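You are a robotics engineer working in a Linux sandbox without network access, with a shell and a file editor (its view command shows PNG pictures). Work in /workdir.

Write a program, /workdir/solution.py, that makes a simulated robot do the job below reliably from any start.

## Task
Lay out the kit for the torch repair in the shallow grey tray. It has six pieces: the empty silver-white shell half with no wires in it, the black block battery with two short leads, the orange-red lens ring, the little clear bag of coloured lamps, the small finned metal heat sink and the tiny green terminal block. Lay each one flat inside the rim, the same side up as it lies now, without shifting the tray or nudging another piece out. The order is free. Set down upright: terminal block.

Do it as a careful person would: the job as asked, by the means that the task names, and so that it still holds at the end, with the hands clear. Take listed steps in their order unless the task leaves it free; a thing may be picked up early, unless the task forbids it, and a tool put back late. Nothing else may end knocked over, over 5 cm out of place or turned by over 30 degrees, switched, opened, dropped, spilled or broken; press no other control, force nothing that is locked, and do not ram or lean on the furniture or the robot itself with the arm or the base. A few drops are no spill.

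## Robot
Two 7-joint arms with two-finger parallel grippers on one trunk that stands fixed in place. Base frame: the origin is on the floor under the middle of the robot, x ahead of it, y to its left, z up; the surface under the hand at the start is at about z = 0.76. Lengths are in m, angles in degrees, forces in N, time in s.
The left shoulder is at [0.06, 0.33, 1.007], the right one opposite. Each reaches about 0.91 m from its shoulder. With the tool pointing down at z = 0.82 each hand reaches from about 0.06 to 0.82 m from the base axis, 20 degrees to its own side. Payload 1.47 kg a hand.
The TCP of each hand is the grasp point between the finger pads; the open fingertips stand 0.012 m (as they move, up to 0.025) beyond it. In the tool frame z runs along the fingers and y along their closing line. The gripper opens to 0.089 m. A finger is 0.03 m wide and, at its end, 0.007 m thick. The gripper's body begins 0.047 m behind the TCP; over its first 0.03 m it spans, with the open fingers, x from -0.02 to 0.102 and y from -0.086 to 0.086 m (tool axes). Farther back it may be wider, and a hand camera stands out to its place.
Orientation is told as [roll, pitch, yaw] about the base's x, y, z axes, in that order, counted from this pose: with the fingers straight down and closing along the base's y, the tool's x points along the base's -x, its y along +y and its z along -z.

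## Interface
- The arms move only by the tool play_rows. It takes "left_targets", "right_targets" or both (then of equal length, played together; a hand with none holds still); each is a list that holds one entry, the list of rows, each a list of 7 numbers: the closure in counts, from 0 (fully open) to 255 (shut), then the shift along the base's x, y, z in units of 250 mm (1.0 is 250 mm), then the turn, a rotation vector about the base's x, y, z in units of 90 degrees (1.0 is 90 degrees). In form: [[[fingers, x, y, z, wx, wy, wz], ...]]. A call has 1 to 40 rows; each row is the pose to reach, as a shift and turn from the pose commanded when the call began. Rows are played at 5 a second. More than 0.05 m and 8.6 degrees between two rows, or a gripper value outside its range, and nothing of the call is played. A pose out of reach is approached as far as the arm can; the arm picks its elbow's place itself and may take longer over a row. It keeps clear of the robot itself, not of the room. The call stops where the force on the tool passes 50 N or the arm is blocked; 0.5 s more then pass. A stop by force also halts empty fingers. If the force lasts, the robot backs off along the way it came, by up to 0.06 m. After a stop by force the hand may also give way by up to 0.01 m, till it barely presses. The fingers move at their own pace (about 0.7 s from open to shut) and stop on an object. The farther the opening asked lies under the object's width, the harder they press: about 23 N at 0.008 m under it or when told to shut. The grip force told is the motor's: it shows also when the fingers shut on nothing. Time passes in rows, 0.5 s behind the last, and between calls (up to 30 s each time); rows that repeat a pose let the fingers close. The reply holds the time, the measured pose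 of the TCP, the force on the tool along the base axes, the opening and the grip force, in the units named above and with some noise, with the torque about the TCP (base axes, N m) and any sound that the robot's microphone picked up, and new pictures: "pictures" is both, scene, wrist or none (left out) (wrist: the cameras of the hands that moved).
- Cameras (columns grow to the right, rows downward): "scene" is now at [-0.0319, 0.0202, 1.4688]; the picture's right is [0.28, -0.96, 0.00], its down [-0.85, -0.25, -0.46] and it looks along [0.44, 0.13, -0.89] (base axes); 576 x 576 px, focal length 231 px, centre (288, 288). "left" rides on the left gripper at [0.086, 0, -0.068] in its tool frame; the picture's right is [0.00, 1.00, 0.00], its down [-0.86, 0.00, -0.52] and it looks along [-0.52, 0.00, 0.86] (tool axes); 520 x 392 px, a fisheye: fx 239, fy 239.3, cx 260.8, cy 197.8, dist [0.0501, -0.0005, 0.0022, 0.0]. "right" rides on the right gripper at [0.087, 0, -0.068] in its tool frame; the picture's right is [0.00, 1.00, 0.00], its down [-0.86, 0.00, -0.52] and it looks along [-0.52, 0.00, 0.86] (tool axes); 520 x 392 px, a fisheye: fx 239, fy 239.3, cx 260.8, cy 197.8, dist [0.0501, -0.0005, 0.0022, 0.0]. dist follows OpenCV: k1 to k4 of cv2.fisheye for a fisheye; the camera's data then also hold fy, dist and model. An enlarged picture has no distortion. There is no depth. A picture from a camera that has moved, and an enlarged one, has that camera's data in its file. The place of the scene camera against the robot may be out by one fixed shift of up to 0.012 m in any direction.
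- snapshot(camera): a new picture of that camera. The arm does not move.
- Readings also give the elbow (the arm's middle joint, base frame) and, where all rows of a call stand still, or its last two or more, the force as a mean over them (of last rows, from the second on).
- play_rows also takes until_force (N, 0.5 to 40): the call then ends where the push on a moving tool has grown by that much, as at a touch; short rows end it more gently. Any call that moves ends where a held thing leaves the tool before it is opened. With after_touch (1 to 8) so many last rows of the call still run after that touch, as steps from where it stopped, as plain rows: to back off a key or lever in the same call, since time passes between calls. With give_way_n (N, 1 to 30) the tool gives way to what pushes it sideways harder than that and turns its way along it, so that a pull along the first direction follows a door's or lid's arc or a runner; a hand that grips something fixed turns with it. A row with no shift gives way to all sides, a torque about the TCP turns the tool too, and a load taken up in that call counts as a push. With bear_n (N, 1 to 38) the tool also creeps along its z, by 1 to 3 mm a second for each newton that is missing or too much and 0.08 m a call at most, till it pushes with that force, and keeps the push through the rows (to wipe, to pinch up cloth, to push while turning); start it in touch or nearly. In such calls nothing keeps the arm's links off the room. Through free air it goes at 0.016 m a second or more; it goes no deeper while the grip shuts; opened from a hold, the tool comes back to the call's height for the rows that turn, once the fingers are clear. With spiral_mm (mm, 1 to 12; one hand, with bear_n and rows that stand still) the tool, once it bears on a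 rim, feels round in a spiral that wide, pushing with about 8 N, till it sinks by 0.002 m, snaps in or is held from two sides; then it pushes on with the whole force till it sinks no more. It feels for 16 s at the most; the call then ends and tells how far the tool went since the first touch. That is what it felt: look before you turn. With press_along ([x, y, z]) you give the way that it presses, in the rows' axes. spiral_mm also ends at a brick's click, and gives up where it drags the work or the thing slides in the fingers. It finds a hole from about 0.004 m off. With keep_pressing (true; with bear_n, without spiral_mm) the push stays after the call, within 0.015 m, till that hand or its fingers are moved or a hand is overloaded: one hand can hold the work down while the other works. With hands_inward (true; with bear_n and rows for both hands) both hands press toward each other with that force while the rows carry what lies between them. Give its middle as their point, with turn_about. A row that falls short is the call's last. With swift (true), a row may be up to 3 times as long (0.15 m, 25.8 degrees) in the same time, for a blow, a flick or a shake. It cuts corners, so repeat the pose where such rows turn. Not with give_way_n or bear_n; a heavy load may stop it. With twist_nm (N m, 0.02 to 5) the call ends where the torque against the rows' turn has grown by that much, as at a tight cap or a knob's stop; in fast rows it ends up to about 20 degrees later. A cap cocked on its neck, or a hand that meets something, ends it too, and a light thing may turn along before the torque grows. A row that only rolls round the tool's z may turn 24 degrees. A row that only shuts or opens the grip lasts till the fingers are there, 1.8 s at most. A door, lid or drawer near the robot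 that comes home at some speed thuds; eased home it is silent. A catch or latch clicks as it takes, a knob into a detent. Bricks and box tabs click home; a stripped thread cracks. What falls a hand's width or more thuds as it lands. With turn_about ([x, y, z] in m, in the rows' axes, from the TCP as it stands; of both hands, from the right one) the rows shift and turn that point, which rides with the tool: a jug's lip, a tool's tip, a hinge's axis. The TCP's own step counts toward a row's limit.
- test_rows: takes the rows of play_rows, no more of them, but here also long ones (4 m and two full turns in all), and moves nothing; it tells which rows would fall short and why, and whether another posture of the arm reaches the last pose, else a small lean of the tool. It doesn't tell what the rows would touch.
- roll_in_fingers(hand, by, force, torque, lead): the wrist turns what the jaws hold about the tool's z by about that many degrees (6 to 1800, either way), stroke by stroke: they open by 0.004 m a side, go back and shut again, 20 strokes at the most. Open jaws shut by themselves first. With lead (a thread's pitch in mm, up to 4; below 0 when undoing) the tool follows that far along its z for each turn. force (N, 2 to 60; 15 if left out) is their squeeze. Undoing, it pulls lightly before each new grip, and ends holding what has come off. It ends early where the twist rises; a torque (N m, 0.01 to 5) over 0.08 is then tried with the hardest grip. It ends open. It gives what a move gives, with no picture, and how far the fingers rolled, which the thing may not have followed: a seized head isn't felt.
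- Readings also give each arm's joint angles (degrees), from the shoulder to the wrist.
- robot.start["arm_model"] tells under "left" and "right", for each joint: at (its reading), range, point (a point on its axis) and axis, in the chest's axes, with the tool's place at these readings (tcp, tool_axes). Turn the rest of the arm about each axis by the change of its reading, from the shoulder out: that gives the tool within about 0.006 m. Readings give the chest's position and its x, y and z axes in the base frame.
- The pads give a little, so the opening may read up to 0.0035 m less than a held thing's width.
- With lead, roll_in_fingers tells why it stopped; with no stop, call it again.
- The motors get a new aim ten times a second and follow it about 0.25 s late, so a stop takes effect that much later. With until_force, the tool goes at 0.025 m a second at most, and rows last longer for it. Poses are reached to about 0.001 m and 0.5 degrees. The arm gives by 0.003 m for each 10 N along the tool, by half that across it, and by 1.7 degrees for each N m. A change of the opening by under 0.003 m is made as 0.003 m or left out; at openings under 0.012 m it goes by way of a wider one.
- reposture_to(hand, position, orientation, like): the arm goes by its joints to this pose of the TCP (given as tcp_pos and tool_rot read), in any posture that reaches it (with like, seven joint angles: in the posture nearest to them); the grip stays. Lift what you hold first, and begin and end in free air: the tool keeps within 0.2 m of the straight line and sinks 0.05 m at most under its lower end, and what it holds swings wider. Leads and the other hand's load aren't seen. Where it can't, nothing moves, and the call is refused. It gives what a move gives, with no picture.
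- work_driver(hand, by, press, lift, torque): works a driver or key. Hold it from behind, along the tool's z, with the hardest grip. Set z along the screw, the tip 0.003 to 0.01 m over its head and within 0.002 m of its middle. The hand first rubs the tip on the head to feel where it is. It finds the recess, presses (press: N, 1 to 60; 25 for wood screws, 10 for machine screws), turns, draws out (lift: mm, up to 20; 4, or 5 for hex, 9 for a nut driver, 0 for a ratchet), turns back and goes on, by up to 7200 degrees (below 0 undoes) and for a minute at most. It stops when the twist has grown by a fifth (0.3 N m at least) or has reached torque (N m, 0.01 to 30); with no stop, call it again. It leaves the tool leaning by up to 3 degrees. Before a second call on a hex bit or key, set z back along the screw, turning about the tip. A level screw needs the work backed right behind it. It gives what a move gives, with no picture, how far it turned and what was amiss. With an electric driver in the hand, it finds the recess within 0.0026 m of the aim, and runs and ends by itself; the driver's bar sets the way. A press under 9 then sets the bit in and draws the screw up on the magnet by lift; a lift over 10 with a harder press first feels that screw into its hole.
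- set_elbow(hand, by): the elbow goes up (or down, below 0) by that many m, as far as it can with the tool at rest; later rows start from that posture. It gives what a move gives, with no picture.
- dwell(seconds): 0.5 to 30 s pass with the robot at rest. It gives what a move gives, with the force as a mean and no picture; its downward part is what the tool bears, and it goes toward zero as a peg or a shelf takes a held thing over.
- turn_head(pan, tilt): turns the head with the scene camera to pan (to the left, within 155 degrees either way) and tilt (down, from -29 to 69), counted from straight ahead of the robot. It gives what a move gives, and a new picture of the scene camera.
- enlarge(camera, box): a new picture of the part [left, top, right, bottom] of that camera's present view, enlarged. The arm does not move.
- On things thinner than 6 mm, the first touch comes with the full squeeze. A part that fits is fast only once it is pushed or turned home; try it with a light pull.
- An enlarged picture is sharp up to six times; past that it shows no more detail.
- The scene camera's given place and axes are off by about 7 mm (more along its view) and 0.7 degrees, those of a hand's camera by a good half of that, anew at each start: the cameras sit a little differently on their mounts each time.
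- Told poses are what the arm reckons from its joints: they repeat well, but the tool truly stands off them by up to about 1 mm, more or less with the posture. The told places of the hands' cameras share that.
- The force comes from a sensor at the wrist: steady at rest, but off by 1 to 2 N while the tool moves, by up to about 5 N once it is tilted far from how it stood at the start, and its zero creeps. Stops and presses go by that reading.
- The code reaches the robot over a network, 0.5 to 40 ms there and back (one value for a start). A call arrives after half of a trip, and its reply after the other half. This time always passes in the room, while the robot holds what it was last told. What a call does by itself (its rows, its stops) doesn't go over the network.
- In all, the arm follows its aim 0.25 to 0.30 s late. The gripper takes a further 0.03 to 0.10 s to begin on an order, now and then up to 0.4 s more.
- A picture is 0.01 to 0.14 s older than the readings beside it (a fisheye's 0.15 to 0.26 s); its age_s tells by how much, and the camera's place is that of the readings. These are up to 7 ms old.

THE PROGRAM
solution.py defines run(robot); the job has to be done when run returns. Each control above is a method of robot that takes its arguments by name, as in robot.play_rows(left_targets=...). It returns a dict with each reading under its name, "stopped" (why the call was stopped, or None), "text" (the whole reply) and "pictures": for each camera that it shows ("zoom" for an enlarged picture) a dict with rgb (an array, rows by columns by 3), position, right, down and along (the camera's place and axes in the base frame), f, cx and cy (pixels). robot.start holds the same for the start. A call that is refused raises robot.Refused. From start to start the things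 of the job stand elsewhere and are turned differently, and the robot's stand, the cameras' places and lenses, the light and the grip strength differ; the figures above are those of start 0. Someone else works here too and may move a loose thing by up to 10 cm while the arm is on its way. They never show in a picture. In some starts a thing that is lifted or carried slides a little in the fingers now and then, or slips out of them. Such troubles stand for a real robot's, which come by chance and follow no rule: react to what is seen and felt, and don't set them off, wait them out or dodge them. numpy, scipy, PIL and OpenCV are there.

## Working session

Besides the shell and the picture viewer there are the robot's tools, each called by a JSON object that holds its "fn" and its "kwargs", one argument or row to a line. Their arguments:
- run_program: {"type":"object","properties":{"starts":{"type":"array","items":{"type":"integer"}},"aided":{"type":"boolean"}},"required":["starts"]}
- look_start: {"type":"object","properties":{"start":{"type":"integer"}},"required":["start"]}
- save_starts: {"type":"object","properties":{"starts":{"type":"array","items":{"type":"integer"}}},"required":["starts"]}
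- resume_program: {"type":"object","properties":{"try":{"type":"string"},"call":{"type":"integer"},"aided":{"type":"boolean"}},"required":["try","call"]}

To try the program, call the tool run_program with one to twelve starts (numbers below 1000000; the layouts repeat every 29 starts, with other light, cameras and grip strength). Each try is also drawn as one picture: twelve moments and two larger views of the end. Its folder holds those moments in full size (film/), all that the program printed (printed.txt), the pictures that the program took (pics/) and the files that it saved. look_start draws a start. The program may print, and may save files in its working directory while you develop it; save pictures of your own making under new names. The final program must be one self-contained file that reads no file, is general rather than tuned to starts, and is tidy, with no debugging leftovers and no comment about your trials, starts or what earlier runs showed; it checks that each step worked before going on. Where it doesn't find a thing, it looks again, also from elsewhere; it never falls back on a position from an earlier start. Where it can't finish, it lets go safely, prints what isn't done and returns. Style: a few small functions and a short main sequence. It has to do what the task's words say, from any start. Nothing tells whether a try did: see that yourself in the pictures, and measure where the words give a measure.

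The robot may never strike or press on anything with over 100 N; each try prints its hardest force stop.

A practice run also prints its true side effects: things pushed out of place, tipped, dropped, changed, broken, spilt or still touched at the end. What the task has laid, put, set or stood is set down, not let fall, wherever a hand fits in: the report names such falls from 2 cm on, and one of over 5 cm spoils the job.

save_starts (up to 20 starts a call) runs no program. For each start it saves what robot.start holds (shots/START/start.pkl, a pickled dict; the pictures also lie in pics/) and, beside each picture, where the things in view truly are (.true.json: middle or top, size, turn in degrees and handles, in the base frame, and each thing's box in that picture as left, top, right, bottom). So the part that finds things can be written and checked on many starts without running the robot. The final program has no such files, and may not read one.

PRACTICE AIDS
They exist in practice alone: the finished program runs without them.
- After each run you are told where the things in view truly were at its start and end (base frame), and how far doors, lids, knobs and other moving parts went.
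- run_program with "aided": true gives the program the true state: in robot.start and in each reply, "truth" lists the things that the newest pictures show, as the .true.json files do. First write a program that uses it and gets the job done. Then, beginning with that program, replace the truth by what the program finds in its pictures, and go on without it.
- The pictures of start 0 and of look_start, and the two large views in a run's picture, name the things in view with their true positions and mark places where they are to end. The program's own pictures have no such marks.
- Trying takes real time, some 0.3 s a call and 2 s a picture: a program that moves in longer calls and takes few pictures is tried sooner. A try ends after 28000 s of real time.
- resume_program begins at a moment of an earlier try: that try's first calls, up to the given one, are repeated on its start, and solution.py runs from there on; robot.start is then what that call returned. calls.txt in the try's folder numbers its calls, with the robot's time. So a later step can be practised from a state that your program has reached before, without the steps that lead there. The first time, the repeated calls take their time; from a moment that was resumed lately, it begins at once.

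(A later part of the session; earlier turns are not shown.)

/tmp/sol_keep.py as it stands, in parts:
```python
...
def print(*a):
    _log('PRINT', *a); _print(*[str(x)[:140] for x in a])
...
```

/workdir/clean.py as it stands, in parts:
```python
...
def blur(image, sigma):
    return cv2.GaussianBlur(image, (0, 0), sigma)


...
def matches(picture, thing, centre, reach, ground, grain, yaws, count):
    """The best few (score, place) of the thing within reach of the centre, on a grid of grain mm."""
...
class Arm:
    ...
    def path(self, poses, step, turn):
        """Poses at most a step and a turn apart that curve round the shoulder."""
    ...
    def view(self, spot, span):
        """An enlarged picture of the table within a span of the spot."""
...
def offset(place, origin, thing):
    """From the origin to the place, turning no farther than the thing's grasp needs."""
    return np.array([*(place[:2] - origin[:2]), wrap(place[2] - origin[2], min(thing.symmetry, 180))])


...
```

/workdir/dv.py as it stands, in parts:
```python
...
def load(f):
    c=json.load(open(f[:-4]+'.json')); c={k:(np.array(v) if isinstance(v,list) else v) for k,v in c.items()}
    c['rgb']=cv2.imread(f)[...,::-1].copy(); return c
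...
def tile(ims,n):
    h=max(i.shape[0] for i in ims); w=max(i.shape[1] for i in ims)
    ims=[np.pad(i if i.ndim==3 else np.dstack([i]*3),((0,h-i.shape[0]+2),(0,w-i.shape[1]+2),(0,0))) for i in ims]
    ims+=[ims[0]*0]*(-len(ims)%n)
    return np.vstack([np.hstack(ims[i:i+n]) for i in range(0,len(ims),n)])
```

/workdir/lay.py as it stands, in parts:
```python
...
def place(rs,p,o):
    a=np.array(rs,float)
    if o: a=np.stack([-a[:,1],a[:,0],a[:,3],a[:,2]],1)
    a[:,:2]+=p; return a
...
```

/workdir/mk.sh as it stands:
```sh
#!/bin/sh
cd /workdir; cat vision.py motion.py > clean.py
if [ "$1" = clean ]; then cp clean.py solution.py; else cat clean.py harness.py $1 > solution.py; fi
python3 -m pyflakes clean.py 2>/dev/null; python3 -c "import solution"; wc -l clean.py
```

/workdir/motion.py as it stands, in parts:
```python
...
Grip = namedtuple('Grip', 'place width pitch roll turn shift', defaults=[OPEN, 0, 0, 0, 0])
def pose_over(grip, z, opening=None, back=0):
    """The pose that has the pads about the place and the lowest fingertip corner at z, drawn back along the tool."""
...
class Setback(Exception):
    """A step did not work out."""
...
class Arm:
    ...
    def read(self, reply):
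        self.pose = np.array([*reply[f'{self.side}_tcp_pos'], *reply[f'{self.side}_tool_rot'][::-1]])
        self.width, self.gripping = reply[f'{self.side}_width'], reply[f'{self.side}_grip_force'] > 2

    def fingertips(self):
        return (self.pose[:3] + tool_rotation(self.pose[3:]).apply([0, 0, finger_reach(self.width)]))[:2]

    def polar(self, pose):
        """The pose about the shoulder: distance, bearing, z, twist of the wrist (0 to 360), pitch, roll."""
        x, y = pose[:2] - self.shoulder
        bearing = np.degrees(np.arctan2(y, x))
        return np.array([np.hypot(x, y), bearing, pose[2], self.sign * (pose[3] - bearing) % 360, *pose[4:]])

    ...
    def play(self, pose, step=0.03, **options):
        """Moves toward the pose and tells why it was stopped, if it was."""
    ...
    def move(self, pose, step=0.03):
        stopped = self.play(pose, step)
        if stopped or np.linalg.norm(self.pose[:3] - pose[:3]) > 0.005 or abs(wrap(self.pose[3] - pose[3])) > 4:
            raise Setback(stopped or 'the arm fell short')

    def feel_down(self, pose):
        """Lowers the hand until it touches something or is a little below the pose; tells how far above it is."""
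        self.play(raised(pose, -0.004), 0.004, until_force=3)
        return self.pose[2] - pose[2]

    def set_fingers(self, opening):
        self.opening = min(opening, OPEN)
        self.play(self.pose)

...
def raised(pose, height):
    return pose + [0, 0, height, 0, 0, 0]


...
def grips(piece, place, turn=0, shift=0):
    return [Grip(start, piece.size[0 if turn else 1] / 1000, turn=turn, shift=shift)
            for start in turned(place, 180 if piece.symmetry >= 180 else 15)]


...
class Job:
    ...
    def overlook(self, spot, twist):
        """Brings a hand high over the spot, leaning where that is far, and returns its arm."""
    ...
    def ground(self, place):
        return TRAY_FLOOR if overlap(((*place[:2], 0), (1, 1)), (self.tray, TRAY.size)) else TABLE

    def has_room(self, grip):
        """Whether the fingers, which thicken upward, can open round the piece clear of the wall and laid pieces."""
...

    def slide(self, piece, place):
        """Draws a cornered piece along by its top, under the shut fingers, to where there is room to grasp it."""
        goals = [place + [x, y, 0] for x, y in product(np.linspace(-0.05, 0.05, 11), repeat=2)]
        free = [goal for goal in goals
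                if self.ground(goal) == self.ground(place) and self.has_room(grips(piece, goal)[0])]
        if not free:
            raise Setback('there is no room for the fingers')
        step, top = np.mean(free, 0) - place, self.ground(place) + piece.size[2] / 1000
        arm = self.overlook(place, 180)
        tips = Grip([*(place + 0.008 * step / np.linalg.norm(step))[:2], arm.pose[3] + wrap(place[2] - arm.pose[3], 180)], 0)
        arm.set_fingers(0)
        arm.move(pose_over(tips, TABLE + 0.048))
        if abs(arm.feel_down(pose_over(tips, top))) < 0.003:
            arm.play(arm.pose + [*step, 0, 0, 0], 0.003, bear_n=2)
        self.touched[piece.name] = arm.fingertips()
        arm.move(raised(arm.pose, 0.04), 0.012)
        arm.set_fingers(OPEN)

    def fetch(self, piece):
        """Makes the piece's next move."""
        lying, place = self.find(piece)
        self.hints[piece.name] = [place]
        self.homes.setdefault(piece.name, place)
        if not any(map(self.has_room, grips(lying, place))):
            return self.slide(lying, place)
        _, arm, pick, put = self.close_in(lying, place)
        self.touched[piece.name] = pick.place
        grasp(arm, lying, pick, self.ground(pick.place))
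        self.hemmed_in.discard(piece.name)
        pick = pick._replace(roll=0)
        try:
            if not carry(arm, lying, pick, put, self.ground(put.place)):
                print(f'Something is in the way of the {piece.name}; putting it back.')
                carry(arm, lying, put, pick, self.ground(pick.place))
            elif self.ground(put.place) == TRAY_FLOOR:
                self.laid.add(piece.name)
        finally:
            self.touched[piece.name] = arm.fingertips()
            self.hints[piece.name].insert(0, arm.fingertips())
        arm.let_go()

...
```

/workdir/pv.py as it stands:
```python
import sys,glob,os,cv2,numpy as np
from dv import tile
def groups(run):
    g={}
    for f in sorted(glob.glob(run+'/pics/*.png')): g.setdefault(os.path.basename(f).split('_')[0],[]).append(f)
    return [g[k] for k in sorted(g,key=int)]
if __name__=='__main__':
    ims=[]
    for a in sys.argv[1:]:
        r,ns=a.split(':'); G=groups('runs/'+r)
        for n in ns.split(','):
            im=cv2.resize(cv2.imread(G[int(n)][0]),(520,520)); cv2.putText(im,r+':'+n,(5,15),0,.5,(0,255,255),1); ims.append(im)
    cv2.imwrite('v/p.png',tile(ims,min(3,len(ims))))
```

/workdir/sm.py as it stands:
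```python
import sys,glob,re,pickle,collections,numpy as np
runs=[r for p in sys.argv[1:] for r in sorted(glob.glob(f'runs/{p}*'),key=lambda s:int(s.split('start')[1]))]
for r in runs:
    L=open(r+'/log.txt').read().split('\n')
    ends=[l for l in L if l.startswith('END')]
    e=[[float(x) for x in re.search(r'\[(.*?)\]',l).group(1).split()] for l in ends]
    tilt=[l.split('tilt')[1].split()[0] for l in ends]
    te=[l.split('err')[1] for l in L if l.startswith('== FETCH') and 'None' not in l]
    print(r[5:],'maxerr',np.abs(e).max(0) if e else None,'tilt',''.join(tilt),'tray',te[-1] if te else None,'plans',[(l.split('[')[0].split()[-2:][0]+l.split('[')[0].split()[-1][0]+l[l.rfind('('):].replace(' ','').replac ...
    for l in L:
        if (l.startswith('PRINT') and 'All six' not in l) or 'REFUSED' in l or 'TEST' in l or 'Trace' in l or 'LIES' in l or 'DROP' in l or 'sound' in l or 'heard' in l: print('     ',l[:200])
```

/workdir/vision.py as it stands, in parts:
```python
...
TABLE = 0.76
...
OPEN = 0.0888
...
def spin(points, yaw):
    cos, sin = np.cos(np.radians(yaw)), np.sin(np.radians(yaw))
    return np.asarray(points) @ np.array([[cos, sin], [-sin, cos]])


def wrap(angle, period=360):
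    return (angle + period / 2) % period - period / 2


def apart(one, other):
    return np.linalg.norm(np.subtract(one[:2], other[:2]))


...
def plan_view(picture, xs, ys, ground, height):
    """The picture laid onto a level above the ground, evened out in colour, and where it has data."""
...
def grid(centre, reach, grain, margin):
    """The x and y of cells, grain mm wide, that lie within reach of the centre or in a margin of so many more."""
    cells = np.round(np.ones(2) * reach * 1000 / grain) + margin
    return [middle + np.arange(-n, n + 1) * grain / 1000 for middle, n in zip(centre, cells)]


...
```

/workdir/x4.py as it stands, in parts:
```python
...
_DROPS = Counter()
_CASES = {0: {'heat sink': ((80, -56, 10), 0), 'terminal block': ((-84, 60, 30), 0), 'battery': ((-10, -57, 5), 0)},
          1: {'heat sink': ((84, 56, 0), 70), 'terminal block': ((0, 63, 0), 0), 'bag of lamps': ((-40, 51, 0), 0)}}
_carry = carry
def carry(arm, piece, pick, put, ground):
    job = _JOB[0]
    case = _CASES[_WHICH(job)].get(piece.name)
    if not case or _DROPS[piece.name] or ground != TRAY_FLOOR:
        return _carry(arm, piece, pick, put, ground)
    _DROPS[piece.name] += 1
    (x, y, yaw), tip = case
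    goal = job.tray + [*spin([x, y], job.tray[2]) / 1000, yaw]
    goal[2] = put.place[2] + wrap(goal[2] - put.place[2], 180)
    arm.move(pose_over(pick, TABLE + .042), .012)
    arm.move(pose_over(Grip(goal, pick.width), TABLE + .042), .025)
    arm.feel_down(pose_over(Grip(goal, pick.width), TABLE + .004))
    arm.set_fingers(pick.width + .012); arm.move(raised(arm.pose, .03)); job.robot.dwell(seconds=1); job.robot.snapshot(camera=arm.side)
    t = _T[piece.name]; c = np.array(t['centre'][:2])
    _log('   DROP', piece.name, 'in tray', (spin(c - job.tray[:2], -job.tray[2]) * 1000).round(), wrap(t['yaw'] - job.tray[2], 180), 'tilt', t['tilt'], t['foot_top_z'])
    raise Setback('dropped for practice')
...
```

```bash
cd /workdir && python3 - <<'EOF'
m=open('motion.py').read()
def rep(s,a,b):
    assert s.count(a)==1,(s.count(a),a); return s.replace(a,b)
a=m.index("    def slide(self"); b=m.index("    def fetch(self")
m=m[:a]+'''    def slide(self, piece, place):
        """Draws a cornered piece along by its top, under the shut fingers, to where there is room to grasp it."""
        goals = [place + [x, y, 0] for x, y in product(np.linspace(-0.05, 0.05, 11), repeat=2)]
        free = [goal for goal in goals
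                if self.ground(goal) == self.ground(place) and self.has_room(grips(piece, goal)[0])]
        if not free:
            raise Setback('there is no room for the fingers')
        arm, step = self.overlook(place, 180), np.mean(free, 0) - place
        yaw = arm.pose[3] + wrap(bearing_of(step) - arm.pose[3], 180)
        tips = Grip([*(place[:2] + spin([0.011, 0], bearing_of(step))), yaw], 0)
        arm.set_fingers(0)
        arm.move(pose_over(tips, TABLE + 0.048))
        if abs(arm.feel_down(pose_over(tips, self.ground(place) + piece.size[2] / 1000))) < 0.003:
            arm.play(raised(arm.pose, -0.001))
            arm.play(arm.pose + [*step, 0, 0, 0], 0.003, bear_n=4)
        self.touched[piece.name] = arm.fingertips()
        arm.move(raised(arm.pose, 0.04), 0.012)
        arm.set_fingers(OPEN)

'''+m[b:]
m=rep(m,"        if not any(map(self.has_room, grips(lying, place))):","        if not self.has_room(grips(lying, place)[0]) and self.tries[piece.name] % 3:")
m=rep(m,"""        x, y = pose[:2] - self.shoulder
        bearing = np.degrees(np.arctan2(y, x))
        return np.array([np.hypot(x, y), bearing, pose[2], self.sign * (pose[3] - bearing) % 360, *pose[4:]])""","""        distance, bearing = apart(pose, self.shoulder), heading(pose[:2] - self.shoulder)
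        return np.array([distance, bearing, pose[2], self.sign * (pose[3] - bearing) % 360, *pose[4:]])""")
m=m.replace("bearing_of(","heading(")
open('motion.py','w').write(m)
v=open('vision.py').read()
v=rep(v,'''def apart(one''','''def heading(step):
    return np.degrees(np.arctan2(step[1], step[0]))


def apart(one''')
open('vision.py','w').write(v)
x=open('x4.py').read()
a=x.index("_CASES = "); b=x.index("_carry = carry")
x=x[:a]+"""_CASES = {0: {'terminal block': ((-84, 60, 30), 0), 'battery': ((-10, -57, 5), 0), 'lens ring': ((-66, 40, 0), 0)},
          1: {'heat sink': ((84, -20, 0), 70), 'terminal block': ((0, 63, 0), 0), 'battery': ((-72, 55, 0), 0)}}
"""+x[b:]
x=rep(x,"""    arm.feel_down(pose_over(Grip(goal, pick.width), TABLE + .004))
    arm.set_fingers(pick.width + .012); arm.move(raised(arm.pose, .03))
""".replace("\n    arm.set_fingers(pick.width + .012); arm.move(raised(arm.pose, .03))\n","\n"),"""    arm.feel_down(pose_over(Grip(goal, pick.width), TABLE + .004))
""")
open('x4.py','w').write(x)
EOF
./mk.sh x4.py
```

```text
749 clean.py
```

{"fn": "run_program", "kwargs": {
  "starts": [0,27],
  "aided": true
}}

```text
start 0: the program ran to its end; ended at 562 s after 455 calls; force stops 0; side effects: none; picture: runs/025_start0/film.png
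truly, at the start (base frame, m): lens ring middle [0.73, 0.087, 0.765], turned -90.0 degrees; parts tray top [0.313, 0.11, 0.764], turned 149.0 degrees; upper torch shell middle [0.342, 0.412, 0.771], turned 29.0 degrees; torch battery middle [0.376, -0.217, 0.77], turned 51.0 degrees; small parts bag middle [0.246, -0.231, 0.766], turned -59.0 degrees; used heat sink middle [0.304, -0.044, 0.766], turned 59.0 degrees; terminal block middle [0.376, -0.05, 0.766], turned -5.0 degrees; parts tray middle [0.313, 0.11, 0.772], turned 149.0 degrees; block battery middle [0.505, -0.229, 0.768], turned 82.0 degrees; torch reflector middle [0.611, 0.093, 0.777], turned -58.0 degrees; red clip jaw middle [0.63, 0.171, 0.767], turned to -0.0 degrees (shut 0.0, open 14.0); stylus middle [0.52, -0.051, 0.764], turned 75.0 degrees; phone middle [0.601, 0.286, 0.764], turned -78.0 degrees; volume knob middle [0.558, 0.364, 0.771], turned to 70.0 degrees (shut 0.0, open 270.0); circuit board middle [0.605, -0.145, 0.767], turned -84.0 degrees; bass knob middle [0.554, 0.383, 0.771], turned to -0.0 degrees (shut -135.0, open 135.0)
truly, at the end (base frame, m): lens ring middle [0.325, 0.118, 0.769], turned 50.0 degrees; parts tray top [0.306, 0.09, 0.764], turned 155.0 degrees; upper torch shell middle [0.257, 0.11, 0.775], turned -116.0 degrees; torch battery middle [0.341, 0.053, 0.774], turned 65.0 degrees; small parts bag middle [0.295, 0.057, 0.77], turned -25.0 degrees; used heat sink middle [0.377, 0.071, 0.77], turned 65.0 degrees; terminal block middle [0.381, 0.11, 0.77], turned 65.0 degrees; torch tail cap middle [0.57, 0.57, 0.844], turned -90.0 degrees; pocket torch switch middle [0.555, 0.57, 0.802], slid to -0.0 (shut 0.0, open 0.006); pocket torch middle [0.57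, 0.57, 0.798], turned -90.0 degrees; screw jar lid middle [0.66, -0.77, 0.979], turned -90.0 degrees; red probe lead middle [0.557, -0.448, 0.766]; screw jar middle [0.66, -0.77, 0.939], turned -90.0 degrees; cell tester sliding contact middle [0.59, 0.745, 0.79], slid to 0.0 (shut 0.0, open 0.012); treble knob middle [0.549, 0.402, 0.771], turned to 50.0 degrees (shut -135.0, open 135.0); cell tester middle [0.61, 0.705, 0.776], turned -90.0 degrees
truly, parts that move: red clip jaw turns from 0 (shut) to 14 (open) degrees: -0 at the start, -0 to -0 on the way, -0 at the end; volume knob turns from 0 (shut) to 270 (open) degrees: 70 at the start, 70 to 70 on the way, 70 at the end; bass knob turns from -135 (shut) to 135 (open) degrees: -0 at the start, -0 to -0 on the way, -0 at the end; pocket torch switch slides from 0 (shut) to 6 (open) mm: -0 at the start, -0 to -0 on the way, -0 at the end; cell tester sliding contact slides from 0 (shut) to 12 (open) mm: 0 at the start, 0 to 0 on the way, 0 at the end; treble knob turns from -135 (shut) to 135 (open) degrees: 50 at the start, 50 to 50 on the way, 50 at the end; phone power button slides from 0 (shut) to 0 (open) mm: -0 at the start, -0 to -0 on the way, -0 at the end; small black clip jaw turns from 0 (shut) to 14 (open) degrees: -0 at the start, -0 to -0 on the way, -0 at the end
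Setback with the heat sink: the heat sink is not where it was expected
Setback with the terminal block: dropped for practice
Setback with the battery: dropped for practice
Setback with the lens ring: dropped for practice
All six pieces lie in the tray.

start 27: the program ran to its end; ended at 1456 s after 1159 calls; force stops 0; side effects: none; picture: runs/025_start27/film.png
truly, at the start (base frame, m): lens ring middle [0.73, 0.037, 0.765], turned -90.0 degrees; parts tray top [0.327, 0.024, 0.764], turned -180.0 degrees; upper torch shell middle [0.261, 0.267, 0.771], turned -153.0 degrees; torch battery middle [0.44, -0.149, 0.77], turned 59.0 degrees; small parts bag middle [0.442, -0.344, 0.766], turned 12.0 degrees; used heat sink middle [0.237, -0.249, 0.766], turned -128.0 degrees; terminal block middle [0.454, -0.289, 0.766], turned 82.0 degrees; block battery middle [0.505, -0.279, 0.768], turned 82.0 degrees; phone middle [0.601, 0.236, 0.764], turned -78.0 degrees; red probe middle [0.562, -0.316, 0.765], turned 90.0 degrees; volume knob middle [0.558, 0.314, 0.771], turned to 70.0 degrees (shut 0.0, open 270.0); circuit board middle [0.605, -0.195, 0.767], turned -84.0 degrees; glass fuse middle [0.506, -0.36, 0.763], turned -75.0 degrees; red clip jaw middle [0.63, 0.121, 0.767], turned to -0.0 degrees (shut 0.0, open 14.0); bass knob middle [0.554, 0.333, 0.771], turned to -0.0 degrees (shut -135.0, open 135.0); stylus middle [0.52, -0.101, 0.764], turned 75.0 degrees
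truly, at the end (base frame, m): lens ring middle [0.324, -0.013, 0.769], turned -140.0 degrees; parts tray top [0.334, 0.024, 0.764], turned 180.0 degrees; upper torch shell middle [0.38, 0.028, 0.775], turned 89.0 degrees; torch battery middle [0.409, -0.026, 0.781], turned 4.0 degrees; small parts bag middle [0.327, 0.056, 0.77], turned -1.0 degrees; used heat sink middle [0.26, 0.01, 0.77], turned -91.0 degrees; terminal block middle [0.27, -0.027, 0.77], turned 90.0 degrees; torch tail cap middle [0.57, 0.52, 0.844], turned -90.0 degrees; pocket torch switch middle [0.555, 0.52, 0.802], slid to -0.0 (shut 0.0, open 0.006); pocket torch middle [0.57, 0.52, 0.798], turned -90.0 degrees; red probe lead middle [0.557, -0.498, 0.766]; cell tester sliding contact middle [0.59, 0.695, 0.79], slid to 0.0 (shut 0.0, open 0.012); cell tester middle [0.61, 0.655, 0.776], turned -90.0 degrees; rechargeable cell middle [0.555, 0.792, 0.771], turned -91.0 degrees; glass fuse middle [0.506, -0.36, 0.763], turned -75.0 degrees; screw jar lid middle [0.66, -0.82, 0.979], turned -90.0 degrees
truly, parts that move: volume knob turns from 0 (shut) to 270 (open) degrees: 70 at the start, 70 to 70 on the way, 70 at the end; red clip jaw turns from 0 (shut) to 14 (open) degrees: -0 at the start, -0 to -0 on the way, -0 at the end; bass knob turns from -135 (shut) to 135 (open) degrees: -0 at the start, -0 to -0 on the way, -0 at the end; pocket torch switch slides from 0 (shut) to 6 (open) mm: -0 at the start, -0 to -0 on the way, -0 at the end; cell tester sliding contact slides from 0 (shut) to 12 (open) mm: 0 at the start, 0 to 0 on the way, 0 at the end; phone power button slides from 0 (shut) to 0 (open) mm: -0 at the start, -0 to -0 on the way, -0 at the end; phone volume down button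 slides from 0 (shut) to 0 (open) mm: -0 at the start, -0 to -0 on the way, -0 at the end; treble knob turns from -135 (shut) to 135 (open) degrees: 50 at the start, 50 to 50 on the way, 50 at the end
Setback with the heat sink: dropped for practice
Setback with the heat sink: the fingers do not get down beside it
Setback with the terminal block: dropped for practice
Setback with the battery: dropped for practice
Setback with the battery: the battery is nowhere to be seen
Setback with the battery: the battery is nowhere to be seen
Setback with the battery: the battery is nowhere to be seen
Setback with the battery: the battery is nowhere to be seen
Setback with the battery: the battery is nowhere to be seen
Something is in the way of the shell half; putting it back.
Something is in the way of the shell half; putting it back.
Something is in the way of the shell half; putting it back.
Something is in the way of the shell half; putting it back.
Something is in the way of the shell half; putting it back.
Not laid in the tray: battery.
```

```bash
cd /workdir && python3 sm.py 025; grep -hE "FETCH" runs/025_start*/log.txt | cut -c1-130 | awk '{print $3, $(NF-2), $(NF-1), $NF}' | tr '\n' ';'
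```

```text
025_start0 maxerr [1.9 1.5 1. ] tilt 000000 tray  [ 0.4  1.7 -0.2] plans ['31l', '33r', '34l', '27l', '35r', '28l', '38l', '53l(15,0)', '26l(10,0)', '31l']
      PRINT Setback with the heat sink: the heat sink is not where it was expected
         DROP terminal block in tray [-85.  64.] 24.79224085134814 tilt 0 [0.764, 0.777]
      PRINT Setback with the terminal block: dropped for practice
         LIES pic53 terminal block 3 fit 0.48 [20 10 13] up truth 0 [0.764, 0.777] spot off [0. 2.] err [-0. -1.] yaw 174.0 -6.0
         DROP SLID terminal block (array([-85.,  64.]), 25, 0, [0.764, 0.777]) -> (array([-52.,  32.]), 25, 0, [0.764, 0.777])
         LIES pic65 terminal block 3 fit 0.56 [20 10 13] up truth 0 [0.764, 0.777] spot off [ 3. -1.] err [-1. -0.] yaw 174.0 -6.0
         DROP battery in tray [ -5. -49.] 1.79224085134814 tilt 0 [0.764, 0.784]
      PRINT Setback with the battery: dropped for practice
         DROP SLID battery (array([ -5., -49.]), 2, 0, [0.764, 0.784]) -> (array([ -6., -12.]), 2, 0, [0.764, 0.784])
      304 reposture_to REFUSED it found no way there; nothing moved {'hand': 'left', 'position': [0.2464, -0.2324, 0.9521676133225794], 'orientation': [0.0, 0.0, 32.277287041312036], 'like': [71.66290894616
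      305 TEST left hand would fall short: row 9 (row 9: the arm would meet the other arm; short by 0.019 m and 2.0 degrees; no clear posture reaches the last pose from here; it does with the tool turned by
         DROP lens ring in tray [-57.  45.] -56.20775914865186 tilt 0 [0.764, 0.775]
      PRINT Setback with the lens ring: dropped for practice
         DROP SLID lens ring (array([-57.,  45.]), -56, 0, [0.764, 0.775]) -> (array([-51.,  10.]), -57, 0, [0.764, 0.775])
025_start27 maxerr [122.7  86.   86. ] tilt 0015000 tray  [-6.8 -0.6  0. ] plans ['42r(-10,6)', '34r(-10,0,-10,-5,90)', '35r(-10,0,-10,12,90)', '42r(-10,6)', '35r', '30r', '34r', '42r', '53l(20,0)', '39l(-10,0)', '39l(-10,0)', '39l(-10,0)', '39l(-10,0)', '39l(-10,0)', '39l(-10,0)']
         DROP heat sink in tray [ 81. -23.] 82.0 tilt 0 [0.764, 0.777]
      PRINT Setback with the heat sink: dropped for practice
         LIES pic32 heat sink 3 fit 0.92 [20 22 13] up truth 0 [0.764, 0.777] spot off [ 0. -0.] err [1. 1.] yaw 354.0 -98.0
         DROP SLID heat sink (array([ 81., -23.]), 82, 0, [0.764, 0.777]) -> (array([52., -2.]), 82, 0, [0.764, 0.777])
         LIES pic44 heat sink 3 fit 0.15 [13. 20. 22.] tipped truth 0 [0.764, 0.777] spot off [-33.  51.] err [-30.  46.] yaw 120.0 -99.0
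         LIES pic50 heat sink 3 fit 0.34 [20 22 13] up truth 0 [0.764, 0.777] spot off [ 86. -23.] err [ 97. -23.] yaw 180.0 -99.0
         LIES pic56 heat sink 3 fit 0.41 [20 22 13] up truth 0 [0.764, 0.777] spot off [ 91. 123.] err [ 89. 125.] yaw 180.0 -99.0
         LIES pic62 heat sink 3 fit 0.14 [13. 20. 22.] tipped truth 0 [0.764, 0.777] spot off [-21.  46.] err [-18.  41.] yaw 120.0 -99.0
         LIES pic70 heat sink 3 fit 0.91 [20 22 13] up truth 0 [0.764, 0.777] spot off [-0.  1.] err [-1. -1.] yaw 174.0 -99.0
      PRINT Setback with the heat sink: the fingers do not get down beside it
         LIES pic82 heat sink 3 fit 0.91 [20 22 13] up truth 0 [0.764, 0.777] spot off [-2. -0.] err [-1.  0.] yaw 174.0 -99.0
         DROP SLID heat sink (array([19., 48.]), 81, 0, [0.764, 0.777]) -> (array([20., 18.]), 81, 0, [0.764, 0.777])
         LIES pic94 heat sink 3 fit 0.91 [20 22 13] up truth 0 [0.764, 0.777] spot off [-1. -1.] err [-0. -0.] yaw 354.0 -99.0
         LIES pic108 heat sink 3 fit 0.78 [20 22 13] up truth 0 [0.76, 0.773] spot off [-0.  0.] err [-0.  1.] yaw 144.0 -127.0
         DROP terminal block in tray [-1. 62.] 5.0 tilt 0 [0.764, 0.777]
      PRINT Setback with the terminal block: dropped for practice
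         LIES pic129 terminal block 3 fit 0.45 [20 10 13] up truth 0 [0.764, 0.777] spot off [-0. -3.] err [-0.  1.] yaw 6.0 5.0
         DROP SLID terminal block (array([-1., 62.]), 5, 0, [0.764, 0.777]) -> (array([-4., 27.]), 5, 0, [0.764, 0.777])
         LIES pic141 terminal block 3 fit 0.63 [20 10 13] up truth 0 [0.764, 0.777] spot off [ 3. -0.] err [ 0. -0.] yaw 186.0 5.0
         DROP battery in tray [-79.  43.] -3.0 tilt 15 [0.764, 0.799]
      PRINT Setback with the battery: dropped for practice
      PRINT Setback with the battery: the battery is nowhere to be seen
      PRINT Setback with the battery: the battery is nowhere to be seen
      PRINT Setback with the battery: the battery is nowhere to be seen
      PRINT Setback with the battery: the battery is nowhere to be seen
      PRINT Setback with the battery: the battery is nowhere to be seen
      PRINT Something is in the way of the shell half; putting it back.
      PRINT Something is in the way of the shell half; putting it back.
      PRINT Something is in the way of the shell half; putting it back.
      PRINT Something is in the way of the shell half; putting it back.
      PRINT Something is in the way of the shell half; putting it back.
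      PRINT Not laid in the tray: battery.
heat [0.3 1.3 0.2];heat [0.3 1.3 0.2];terminal [0.3 1.3 0.2];terminal 0.3 -1.7 0.2];terminal 0.3 -1.7 0.2];battery 0.3 -0.7 0.2];battery 0.3 -0.7 0.2];battery 0.3 -0.7 0.2];bag 0.3 -0.7 0.2];lens 0.3 -0.7 0.2];lens [-0.7 -4.7 2.2];lens 0.4 0.7 -0.2];shell 0.4 1.7 -0.2];heat -0.6 0. ];heat -1.6 0. ];heat -1.6 0. ];heat -1.6 0. ];heat -1.6 0. ];heat -2.6 0. ];terminal -2.6 0. ];terminal -2.6 0. ];terminal -3.6 0. ];battery -3.6 -1. ];battery -3.6 -1. ];battery -3.6 -1. ];battery -3.6 -1. ];battery -3.6 -1. ];battery -3.6 -1. ];bag -3.6 -1. ];lens -3.6 -1. ];shell -3.6 -1. ];shell -3.6 -1. ];shell -3.6 -1. ];shell -2.6 0. ];shell -1.6 0. ];shell -0.6 0. ];
```

```bash
cd /workdir && awk '/DROP battery/{f=1} f' runs/025_start27/log.txt | grep -E "LOC" | head -24 | cut -c1-170; awk '/DROP lens/{f=1} f' runs/025_start0/log.txt | head -24 | cut -c1-170
```

```text
   LOC pic156 battery 0.115 need 0.66 [('0.31', [-11.5, 1.5, 86.4]), ('0.19', [20.1, 3.1, -88.8]), ('0.02', [11.5, 60.6, -90.0])] 0.1s
   LOC pic158 battery 0.115 need 0.66 [('0.02', [-61.7, -254.1, -1.8]), ('0.02', [-37.7, -252.9, -1.8]), ('0.02', [-13.8, -251.6, -1.8])] 0.1s
   LOC pic169 battery [0.32 0.55] need 0.59 [('0.50', [330.9, -442.6, 0.6]), ('0.43', [198.3, 620.7, 45.3]), ('0.38', [237.8, 279.9, -76.7])] 0.7s
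   LOC pic171 battery 0.115 need 0.66 [('0.58', [-220.6, 447.5, -82.7]), ('0.03', [-224.9, 337.8, -1.8]), ('0.02', [-201.5, 339.0, -1.8])] 0.1s
   LOC pic173 battery 0.115 need 0.66 [('0.05', [-12.3, 133.2, 27.2]), ('0.04', [-69.2, 129.2, 22.3]), ('0.02', [-190.8, 347.6, -90.0])] 0.1s
   LOC pic175 battery 0.115 need 0.66 [('0.58', [-3.2, 0.9, 3.1]), ('0.37', [22.4, 9.3, 86.4]), ('0.16', [-156.8, 112.0, 7.8])] 0.1s
   LOC pic177 battery 0.115 need 0.66 [('0.32', [-194.9, -81.2, 69.5]), ('0.02', [-191.0, -321.4, -1.8]), ('0.02', [-167.0, -320.1, -1.8])] 0.1s
   LOC pic179 battery 0.115 need 0.66 [('0.15', [-185.1, -422.4, 12.7]), ('0.02', [-179.4, -541.1, -1.8]), ('0.02', [-155.5, -539.8, -1.8])] 0.1s
   LOC pic181 battery 0.115 need 0.66 [('0.22', [212.2, 408.1, -70.7]), ('0.20', [155.7, 405.8, 13.9]), ('0.02', [209.2, 366.9, 41.7])] 0.1s
   LOC pic183 battery 0.115 need 0.66 [('0.62', [122.1, 269.6, -77.9]), ('0.55', [129.5, 244.8, -76.7]), ('0.27', [180.6, 236.4, 32.0])] 0.1s
   LOC pic185 battery 0.115 need 0.66 [('0.54', [2.4, 1.4, 3.1]), ('0.02', [1.8, 120.5, 3.0]), ('0.02', [27.2, 94.6, 46.5])] 0.1s
   LOC pic187 battery 0.115 need 0.66 [('0.14', [227.4, -275.4, -63.4]), ('0.09', [230.5, -257.6, -75.5]), ('0.04', [209.3, -263.1, 0.6])] 0.1s
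   LOC pic189 battery 0.115 need 0.66 [('0.22', [225.7, -284.5, 71.9]), ('0.11', [227.2, -305.9, 71.9]), ('0.04', [263.7, -432.9, -34.4])] 0.1s
   LOC pic191 battery 0.115 need 0.66 [('0.31', [217.9, 368.2, 11.5]), ('0.21', [241.7, 427.1, 0.6]), ('0.13', [260.1, 426.5, 22.3])] 0.1s
   LOC pic193 battery 0.115 need 0.66 [('0.63', [247.4, 301.8, -73.1]), ('0.61', [254.3, 277.8, -74.3]), ('0.31', [282.9, 186.3, 44.1])] 0.1s
   LOC pic195 battery 0.115 need 0.66 [('0.14', [215.3, 88.9, 0.6]), ('0.04', [261.8, 126.1, -82.7]), ('0.02', [217.1, 146.2, 75.5])] 0.1s
   LOC pic197 battery 0.115 need 0.66 [('0.65', [360.8, -134.8, 3.1]), ('0.57', [448.5, -167.5, 5.4]), ('0.47', [446.8, -128.3, -3.0])] 0.1s
   LOC pic199 battery 0.115 need 0.66 [('0.45', [329.4, -456.7, -0.6]), ('0.07', [278.4, -430.6, 88.8]), ('0.02', [238.8, -390.2, 27.2])] 0.1s
   LOC pic210 battery [0.32 0.55] need 0.59 [('0.50', [330.9, -442.6, 0.6]), ('0.44', [198.3, 620.7, 45.3]), ('0.38', [237.8, 279.9, -76.7])] 0.7s
   LOC pic212 battery 0.115 need 0.66 [('0.05', [-216.9, 346.0, 0.6]), ('0.02', [-201.5, 339.0, -1.8]), ('0.02', [-177.6, 340.2, -1.8])] 0.1s
   LOC pic214 battery 0.115 need 0.66 [('0.10', [-1.9, 136.8, 5.4]), ('0.05', [-31.5, 129.4, 0.6]), ('0.02', [-141.5, 308.5, 36.8])] 0.1s
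   LOC pic216 battery 0.115 need 0.66 [('0.31', [-13.1, -3.6, 86.4]), ('0.25', [20.4, 2.9, -88.8]), ('0.21', [-151.8, 107.7, 4.2])] 0.1s
   LOC pic218 battery 0.115 need 0.66 [('0.43', [-191.9, -81.1, -82.7]), ('0.02', [-191.0, -321.4, -1.8]), ('0.02', [-167.0, -320.1, -1.8])] 0.1s
   LOC pic220 battery 0.115 need 0.66 [('0.02', [-179.4, -541.1, -1.8]), ('0.02', [-155.5, -539.8, -1.8]), ('0.02', [-131.5, -538.6, -1.8])] 0.1s
   DROP lens ring in tray [-57.  45.] -56.20775914865186 tilt 0 [0.764, 0.775]
PRINT Setback with the lens ring: dropped for practice
357 play l 1  [0.2772, 0.1797, 0.83] [-0.1, -0.2, -30.9] 0.0692 0.0 [-0.4, 0.1, 0.8] [42, -28, -9, 168, -7, 40, -171] 443.2 
358 play l 4  [0.277, 0.1799, 0.8703] [-0.1, -0.2, -30.9] 0.0692 0.0 [-0.5, 0.4, 0.7] [47, -36, -13, 165, -10, 50, -168] 444.6 
== FETCH lens ring tray [  0.3133   0.1113 329.2078] err [-0.7 -4.7  2.2]
359 play l 3  [0.2768, 0.1801, 0.9395] [0.0, -0.2, -30.9] 0.0692 0.1 [-0.3, 0.5, 0.8] [51, -43, -14, 157, -11, 66, -166] 445.7 
360 play l 1  [0.2769, 0.18, 0.9395] [0.0, -0.2, -30.9] 0.0888 0.1 [-0.5, 0.3, 0.8] [51, -43, -14, 156, -11, 66, -166] 446.9 
361 repo l 0  [0.2777, 0.1797, 0.9521] [-0.2, -0.2, 85.5] 0.0888 0.1 [-0.7, 0.3, 0.9] [48, -43, -12, 155, -9, 68, -51] 449.9 
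   LOC pic122 lens ring 0.115 need 0.30 [('0.76', [1.5, 0.6, -0.2]), ('0.05', [-82.4, 22.1, -0.4]), ('0.04', [-102.2, -18.8, -0.4])] 0.1s
365 repo l 0  [0.2863, 0.1807, 0.9517] [0.0, 0.0, 146.8] 0.0888 0.1 [-0.3, 0.2, 0.6] [6, -44, 24, 153, 17, 69, -16] 452.7 
366 play l 1  [0.2862, 0.1807, 0.9522] [0.0, 0.0, 146.6] 0.0 16.1 [-0.5, 0.3, 0.8] [6, -44, 24, 153, 17, 69, -16] 454.0 
367 play l 11  [0.2825, 0.1698, 0.8327] [0.2, 0.0, 67.3] 0.0 16.7 [-0.6, 0.3, 0.6] [25, -26, 12, 166, 8, 40, -83] 456.8 
368 play l 10 F [0.2823, 0.1702, 0.7994] [0.1, 0.0, 67.5] 0.0 16.5 [-0.5, 0.4, 1.7] [25, -19, 13, 168, 8, 31, -83] 459.6 stopped in row 10 (left hand): the force on the t
369 play l 1  [0.2824, 0.1701, 0.7994] [0.1, 0.1, 67.5] 0.0 17.1 [-0.8, 0.8, 3.5] [25, -19, 13, 168, 8, 31, -83] 460.3 
370 play l 14  [0.2671, 0.1346, 0.799] [0.1, 0.0, 67.4] 0.0 16.4 [-0.1, 1.8, 4.6] [28, -16, 18, 166, 10, 31, -76] 463.7 
371 play l 4  [0.2664, 0.1349, 0.8377] [-0.1, 0.1, 67.5] 0.0 16.3 [-0.5, 0.3, 0.6] [29, -25, 16, 164, 10, 41, -77] 465.1 
372 play l 1  [0.2665, 0.1349, 0.8376] [-0.1, 0.0, 67.5] 0.0884 0.0 [-0.6, 0.3, 0.5] [29, -25, 16, 164, 10, 41, -77] 466.4 
   DROP SLID lens ring (array([-57.,  45.]), -56, 0, [0.764, 0.775]) -> (array([-51.,  10.]), -57, 0, [0.764, 0.775])
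376 play l 4  [0.2667, 0.1345, 0.9401] [-0.2, 0.1, 67.5] 0.0884 0.0 [-0.3, 0.1, 0.5] [29, -38, 13, 154, 9, 63, -77] 468.9 
377 repo l 0  [0.3132, 0.1114, 0.9521] [0.0, -0.2, 139.4] 0.0884 0.0 [-0.5, 0.4, 0.3] [40, -26, 0, 144, 0, 62, 0] 471.1 
   LOC pic126 tray 0.025 need 0.57 [('0.82', [0.9, 2.1, 0.2])] 0.2s
381 repo l 0  [0.313, 0.1115, 0.9522] [0.0, -0.1, 139.3] 0.0884 0.1 [-0.5, 0.4, 0.4] [40, -26, 0, 144, 0, 62, 0] 473.1 
   LOC pic128 tray 0.115 need 0.57 [('0.86', [1.4, 2.3, 0.2]), ('0.27', [60.2, -110.6, -65.9]), ('0.19', [-50.7, -169.4, 88.7])] 0.5s
385 repo l 0  [0.3034, 0.0892, 0.9524] [0.1, 0.0, 45.3] 0.0884 0.1 [-0.2, 0.1, 0.5] [57, -24, -11, 143, -5, 62, -85] 477.0 
```

```bash
cd /workdir && python3 pv.py 025_start27:156,175,185
```

```text
(no output)
```

View /workdir/v/p.png

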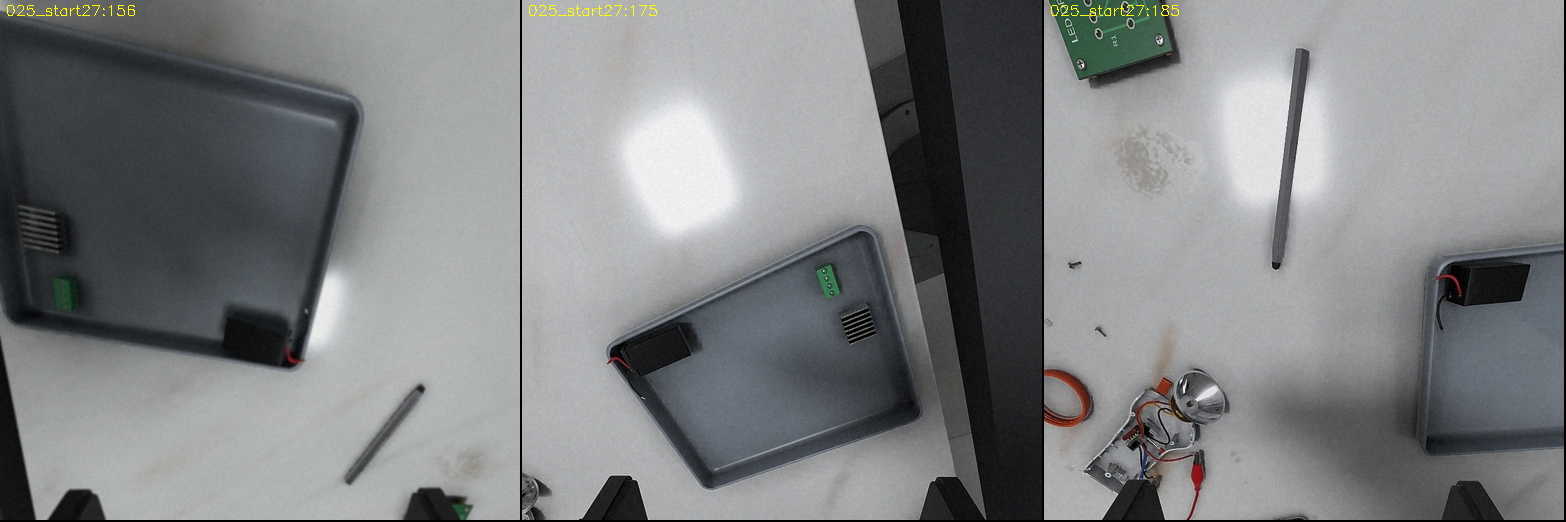

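```bash
cd /workdir && cat > w14.py <<'EOF'
"""battery: all recorded sightings, variants of the dark cue"""
import glob,os,pickle,numpy as np,cv2,collections,sys
from multiprocessing import Pool
from pv import groups
import clean as C
cv2.setNumThreads(1)
TH={p.name:p for p in C.PIECES}; B=TH['battery']
def true(t): return np.array([*(np.array(t['centre'][:2])+C.spin((-.008,-.0095),t['yaw'])),t['yaw']])
def cases():
    out=[]
    for r in sorted(glob.glob('runs/0*')):
        if not os.path.exists(r+'/rec.pkl') or r[5:8]<'011': continue
        R=pickle.load(open(r+'/rec.pkl','rb')); G=groups(r); seen=collections.Counter()
        for e in R:
            if not isinstance(e,dict) or 'truth' not in e or 'reach' not in e or np.ndim(e['reach']) or e['name']!='battery': continue
            t=e['truth'].get('battery')
            if not t: continue
            c=true(t); intray=t['foot_top_z'][0]>.762; d=np.abs(c[:2]-e['centre'][:2]).max()
            if e['reach']==.025: 
                if d>.02: continue
                kind,reach,ground,spot='inspect',.025,.764,e['centre']
                if seen[kind]<1: out.append(dict(id=r[5:]+':%d'%e['pic'],kind='hi-tray',file=G[e['pic']][0],cam=e['cam'],spot=c[:2]+[.02,-.02],reach=.115,ground=.76,true=c))
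            elif e['reach']==.115: kind,reach,ground,spot=('neg' if d>.14 else 'hi-tray' if intray else 'hi'),.115,.76,e['centre']
            else: kind,reach,ground,spot='hover'+('-tray' if intray else ''),e['reach'],e['ground'],e['centre']
            if kind.startswith('hover') and d>.02: continue
            if .1<d<=.14: continue
            seen[kind]+=1
            if seen[kind]>{'inspect':1,'neg':16}.get(kind,2): continue
            out.append(dict(id=r[5:]+':%d'%e['pic'],kind=kind,file=G[e['pic']][0],cam=e['cam'],spot=spot,reach=reach,ground=ground,true=c))
    return out
_cue=C.cue_map; V={}
def cue(cue_,view,seen,grain):
    if cue_!='dark' or not V: return _cue(cue_,view,seen,grain)
    v=view.max(-1); k=int(V['k']/grain)|1
    bg=cv2.morphologyEx(C.blur(v,1/grain),cv2.MORPH_CLOSE,np.ones((k,k)))
    bg=np.clip(bg,V['lo'],1)
    return seen*np.clip((V['t']-v/bg)/V['w'],0,1)
C.cue_map=cue
def job(a):
    d,v=a; V.clear(); V.update(v)
    p=dict(d['cam'],rgb=cv2.imread(d['file'])[...,::-1].copy())
    rough=C.matches(p,B,d['spot'],d['reach'],d['ground'],.8,np.arange(0,180,5),3)
    fine=[C.matches(p,B,pl,.005,d['ground'],.6,pl[2]+np.linspace(-5,5,9),1)[0] for _,pl in rough]
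    pos=[(s,np.abs(C.offset(pl,d['true'],B))) for s,pl in fine if C.apart(pl,d['true'])<.008]
    neg=[s for s,pl in fine if C.apart(pl,d['true'])>.03]
    return (max(pos,key=lambda x:x[0]) if pos else (0,np.zeros(3))),max(neg+[0])
if __name__=='__main__':
    D=cases(); print(collections.Counter(d['kind'] for d in D))
    for v in eval(sys.argv[1]):
        R=Pool(2).map(job,[(d,v) for d in D],4); print(v)
        for k in ('hi','hi-tray','hover','hover-tray','inspect'):
            r=sorted([(round(x[0][0],2),d['id']) for x,d in zip(R,D) if d['kind']==k]); e=np.array([x[0][1] for x,d in zip(R,D) if d['kind']==k])
            print('  ',k,[a for a,_ in r[:8]],'med',r[len(r)//2][0],r[0][1],'err90',(np.percentile(e,90,axis=0)*[1000,1000,1]).round(1))
        print('   neg',sorted([(round(x[1],2),d['id']) for x,d in zip(R,D)])[::-1][:5])
EOF
time python3 w14.py "[{},dict(k=30,lo=.5,t=.55,w=.15),dict(k=30,lo=.6,t=.5,w=.15),dict(k=30,lo=.3,t=.6,w=.2)]"
```

```text
Counter({'hover': 88, 'hi': 50, 'hi-tray': 41, 'hover-tray': 34, 'inspect': 28, 'neg': 19})
{}
   hi [0, 0.77, 0.77, 0.77, 0.78, 0.78, 0.78, 0.78] med 0.84 012_start4:37 err90 [2.7 2.5 3.1]
   hi-tray [0, 0, 0, 0, 0, 0, 0, 0] med 0.81 015_start16:41 err90 [2.2 3.2 3. ]
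   hover [0.81, 0.82, 0.82, 0.85, 0.85, 0.85, 0.85, 0.85] med 0.88 012_start24:41 err90 [1.5 1.7 2.3]
   hover-tray [0.48, 0.57, 0.6, 0.6, 0.6, 0.65, 0.65, 0.69] med 0.84 019_start25:642 err90 [2.8 2.1 2.2]
   inspect [0.76, 0.77, 0.79, 0.8, 0.81, 0.83, 0.83, 0.84] med 0.87 018_start13:41 err90 [2.  2.5 2.5]
   neg [(0.65, '025_start27:197'), (0.63, '025_start27:193'), (0.63, '025_start27:183'), (0.6, '019_start21:74'), (0.6, '018_start21:39')]
{'k': 30, 'lo': 0.5, 't': 0.55, 'w': 0.15}
   hi [0.65, 0.72, 0.73, 0.74, 0.75, 0.76, 0.76, 0.76] med 0.8 012_start7:35 err90 [2.8 2.4 4.5]
   hi-tray [0, 0, 0.08, 0.3, 0.32, 0.33, 0.37, 0.53] med 0.76 024_start0:124 err90 [4.  3.  4.8]
   hover [0.81, 0.81, 0.82, 0.82, 0.82, 0.82, 0.84, 0.85] med 0.88 024_start0:119 err90 [1.5 1.7 2. ]
   hover-tray [0, 0, 0.2, 0.2, 0.3, 0.32, 0.34, 0.4] med 0.74 019_start25:640 err90 [2.7 2.6 2.7]
   inspect [0.39, 0.49, 0.52, 0.65, 0.66, 0.7, 0.7, 0.72] med 0.79 015_start12:41 err90 [2.3 3.  2.5]
   neg [(0.72, '025_start27:197'), (0.64, '025_start27:183'), (0.63, '025_start27:193'), (0.55, '025_start27:171'), (0.54, '025_start27:177')]
{'k': 30, 'lo': 0.6, 't': 0.5, 'w': 0.15}
   hi [0.62, 0.7, 0.7, 0.7, 0.72, 0.72, 0.72, 0.73] med 0.77 012_start7:35 err90 [3.  2.4 4.5]
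   hi-tray [0, 0, 0.15, 0.27, 0.29, 0.34, 0.41, 0.43] med 0.72 024_start0:124 err90 [4.  3.2 4.2]
   hover [0.75, 0.76, 0.76, 0.76, 0.76, 0.77, 0.81, 0.81] med 0.87 024_start0:121 err90 [1.4 1.8 2.5]
   hover-tray [0, 0, 0, 0.09, 0.11, 0.16, 0.2, 0.27] med 0.71 019_start25:640 err90 [2.9 2.4 3.2]
   inspect [0.51, 0.53, 0.53, 0.67, 0.67, 0.67, 0.7, 0.71] med 0.77 019_start28:70 err90 [2.3 2.8 3. ]
   neg [(0.7, '025_start27:197'), (0.65, '025_start27:193'), (0.63, '025_start27:183'), (0.57, '015_start12:35'), (0.56, '025_start27:177')]
{'k': 30, 'lo': 0.3, 't': 0.6, 'w': 0.2}
   hi [0.67, 0.75, 0.76, 0.76, 0.77, 0.78, 0.78, 0.78] med 0.82 012_start7:35 err90 [2.8 2.4 4.5]
   hi-tray [0, 0, 0, 0.17, 0.18, 0.24, 0.36, 0.37] med 0.78 015_start12:41 err90 [4.  3.2 3.5]
   hover [0.83, 0.83, 0.83, 0.83, 0.83, 0.83, 0.84, 0.84] med 0.88 011_start0:39 err90 [1.4 1.7 1.8]
   hover-tray [0, 0.08, 0.22, 0.28, 0.29, 0.29, 0.29, 0.31] med 0.74 012_start11:41 err90 [2.9 2.8 3.5]
   inspect [0, 0.24, 0.33, 0.37, 0.39, 0.39, 0.59, 0.65] med 0.77 015_start12:41 err90 [2.1 3.  2.6]
   neg [(0.72, '025_start27:197'), (0.64, '025_start27:183'), (0.62, '025_start27:193'), (0.55, '015_start15:45'), (0.51, '015_start16:41')]
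real	0m48.570s
user	1m30.723s
sys	0m2.507s
```

```bash
cd /workdir && cat > w15.py <<'EOF'
from w14 import *
from dv import tile
D=[d for d in cases() if d['kind']=='hi-tray']; ims=[]
for d in D:
    p=dict(d['cam'],rgb=cv2.imread(d['file'])[...,::-1].copy())
    xs,ys=C.grid(d['spot'],.115,.8,36); view,seen=C.plan_view(p,xs,ys,.764,20); v=view.max(-1)/.82
    X,Y=np.meshgrid(xs,ys); q=C.spin(np.stack([X-d['true'][0],Y-d['true'][1]],-1),-d['true'][2])*1000
    ins=(abs(q[...,0])<18)&(abs(q[...,1])<8); sur=(abs(q[...,0])<18)&(abs(q[...,1])>15)&(abs(q[...,1])<22)
    s=job((d,{}))[0][0]
    print(d['id'],'%.2f'%s,'in %.2f sur %.2f %.2f'%(np.median(v[ins]),*np.percentile(v[sur],[25,75])),end=' | ')
    if s<.66 and len(ims)<8: ims.append(cv2.resize(np.uint8(np.clip(view[::-1,:,::-1]*230,0,255)),(380,380)))
cv2.imwrite('v/p.png',tile(ims,4))
EOF
python3 w15.py
```

```text
011_start2:59 0.77 in 0.14 sur 0.55 0.60 | 012_start3:47 0.79 in 0.17 sur 0.59 0.64 | 012_start3:55 0.81 in 0.17 sur 0.59 0.64 | 012_start6:59 0.78 in 0.16 sur 0.60 0.70 | 012_start6:67 0.77 in 0.16 sur 0.59 0.68 | 015_start12:41 0.91 in 0.15 sur 0.27 0.54 | 015_start14:45 0.91 in 0.13 sur 0.09 0.53 | 015_start15:45 0.92 in 0.09 sur 0.41 0.51 | 015_start16:41 0.00 in 0.11 sur 0.37 0.46 | 015_start17:172 0.94 in 0.12 sur 0.09 0.30 | 015_start18:41 0.89 in 0.19 sur 0.69 0.74 | 015_start19:41 0.79 in 0.08 sur 0.12 0.41 | 015_start20:41 0.80 in 0.16 sur 0.47 0.58 | 015_start9:41 0.87 in 0.17 sur 0.22 0.79 | 018_start13:41 0.00 in 0.08 sur 0.27 0.37 | 018_start17:47 0.00 in 0.11 sur 0.10 0.27 | 018_start21:39 0.00 in 0.09 sur 0.33 0.43 | 018_start22:41 0.90 in 0.15 sur 0.60 0.66 | 018_start23:45 0.94 in 0.11 sur 0.09 0.57 | 019_start21:74 0.00 in 0.08 sur 0.33 0.45 | 019_start25:623 0.37 in 0.35 sur 0.26 0.88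 | 019_start25:638 0.91 in 0.14 sur 0.44 0.61 | 019_start25:689 0.93 in 0.13 sur 0.12 0.66 | 019_start27:98 0.00 in 0.10 sur 0.29 0.42 | 019_start28:70 0.84 in 0.18 sur 0.38 0.56 | 020_start26:64 0.88 in 0.15 sur 0.58 0.63 | 021_start25:58 0.93 in 0.13 sur 0.18 0.65 | 021_start28:93 0.85 in 0.17 sur 0.38 0.56 | 023_start27:331 0.89 in 0.10 sur 0.28 0.45 | 023_start31:86 0.91 in 0.10 sur 0.28 0.46 | 023_start33:64 0.81 in 0.10 sur 0.37 0.51 | 023_start42:88 0.00 in 0.09 sur 0.28 0.41 | 024_start0:124 0.00 in 0.40 sur 0.43 0.79 | 024_start0:137 0.89 in 0.16 sur 0.58 0.68 | 024_start0:155 0.87 in 0.20 sur 0.53 0.63 | 024_start27:78 0.00 in 0.10 sur 0.26 0.41 | 025_start0:80 0.00 in 0.39 sur 0.76 1.03 | 025_start0:93 0.82 in 0.16 sur 0.61 0.72 | 025_start0:105 0.85 in 0.19 sur 0.51 0.62 | 025_start27:156 0.00 in 0.11 sur 0.26 0.78 | 025_start27:175 0.58 in 0.16 sur 0.56 0.77 | 
```

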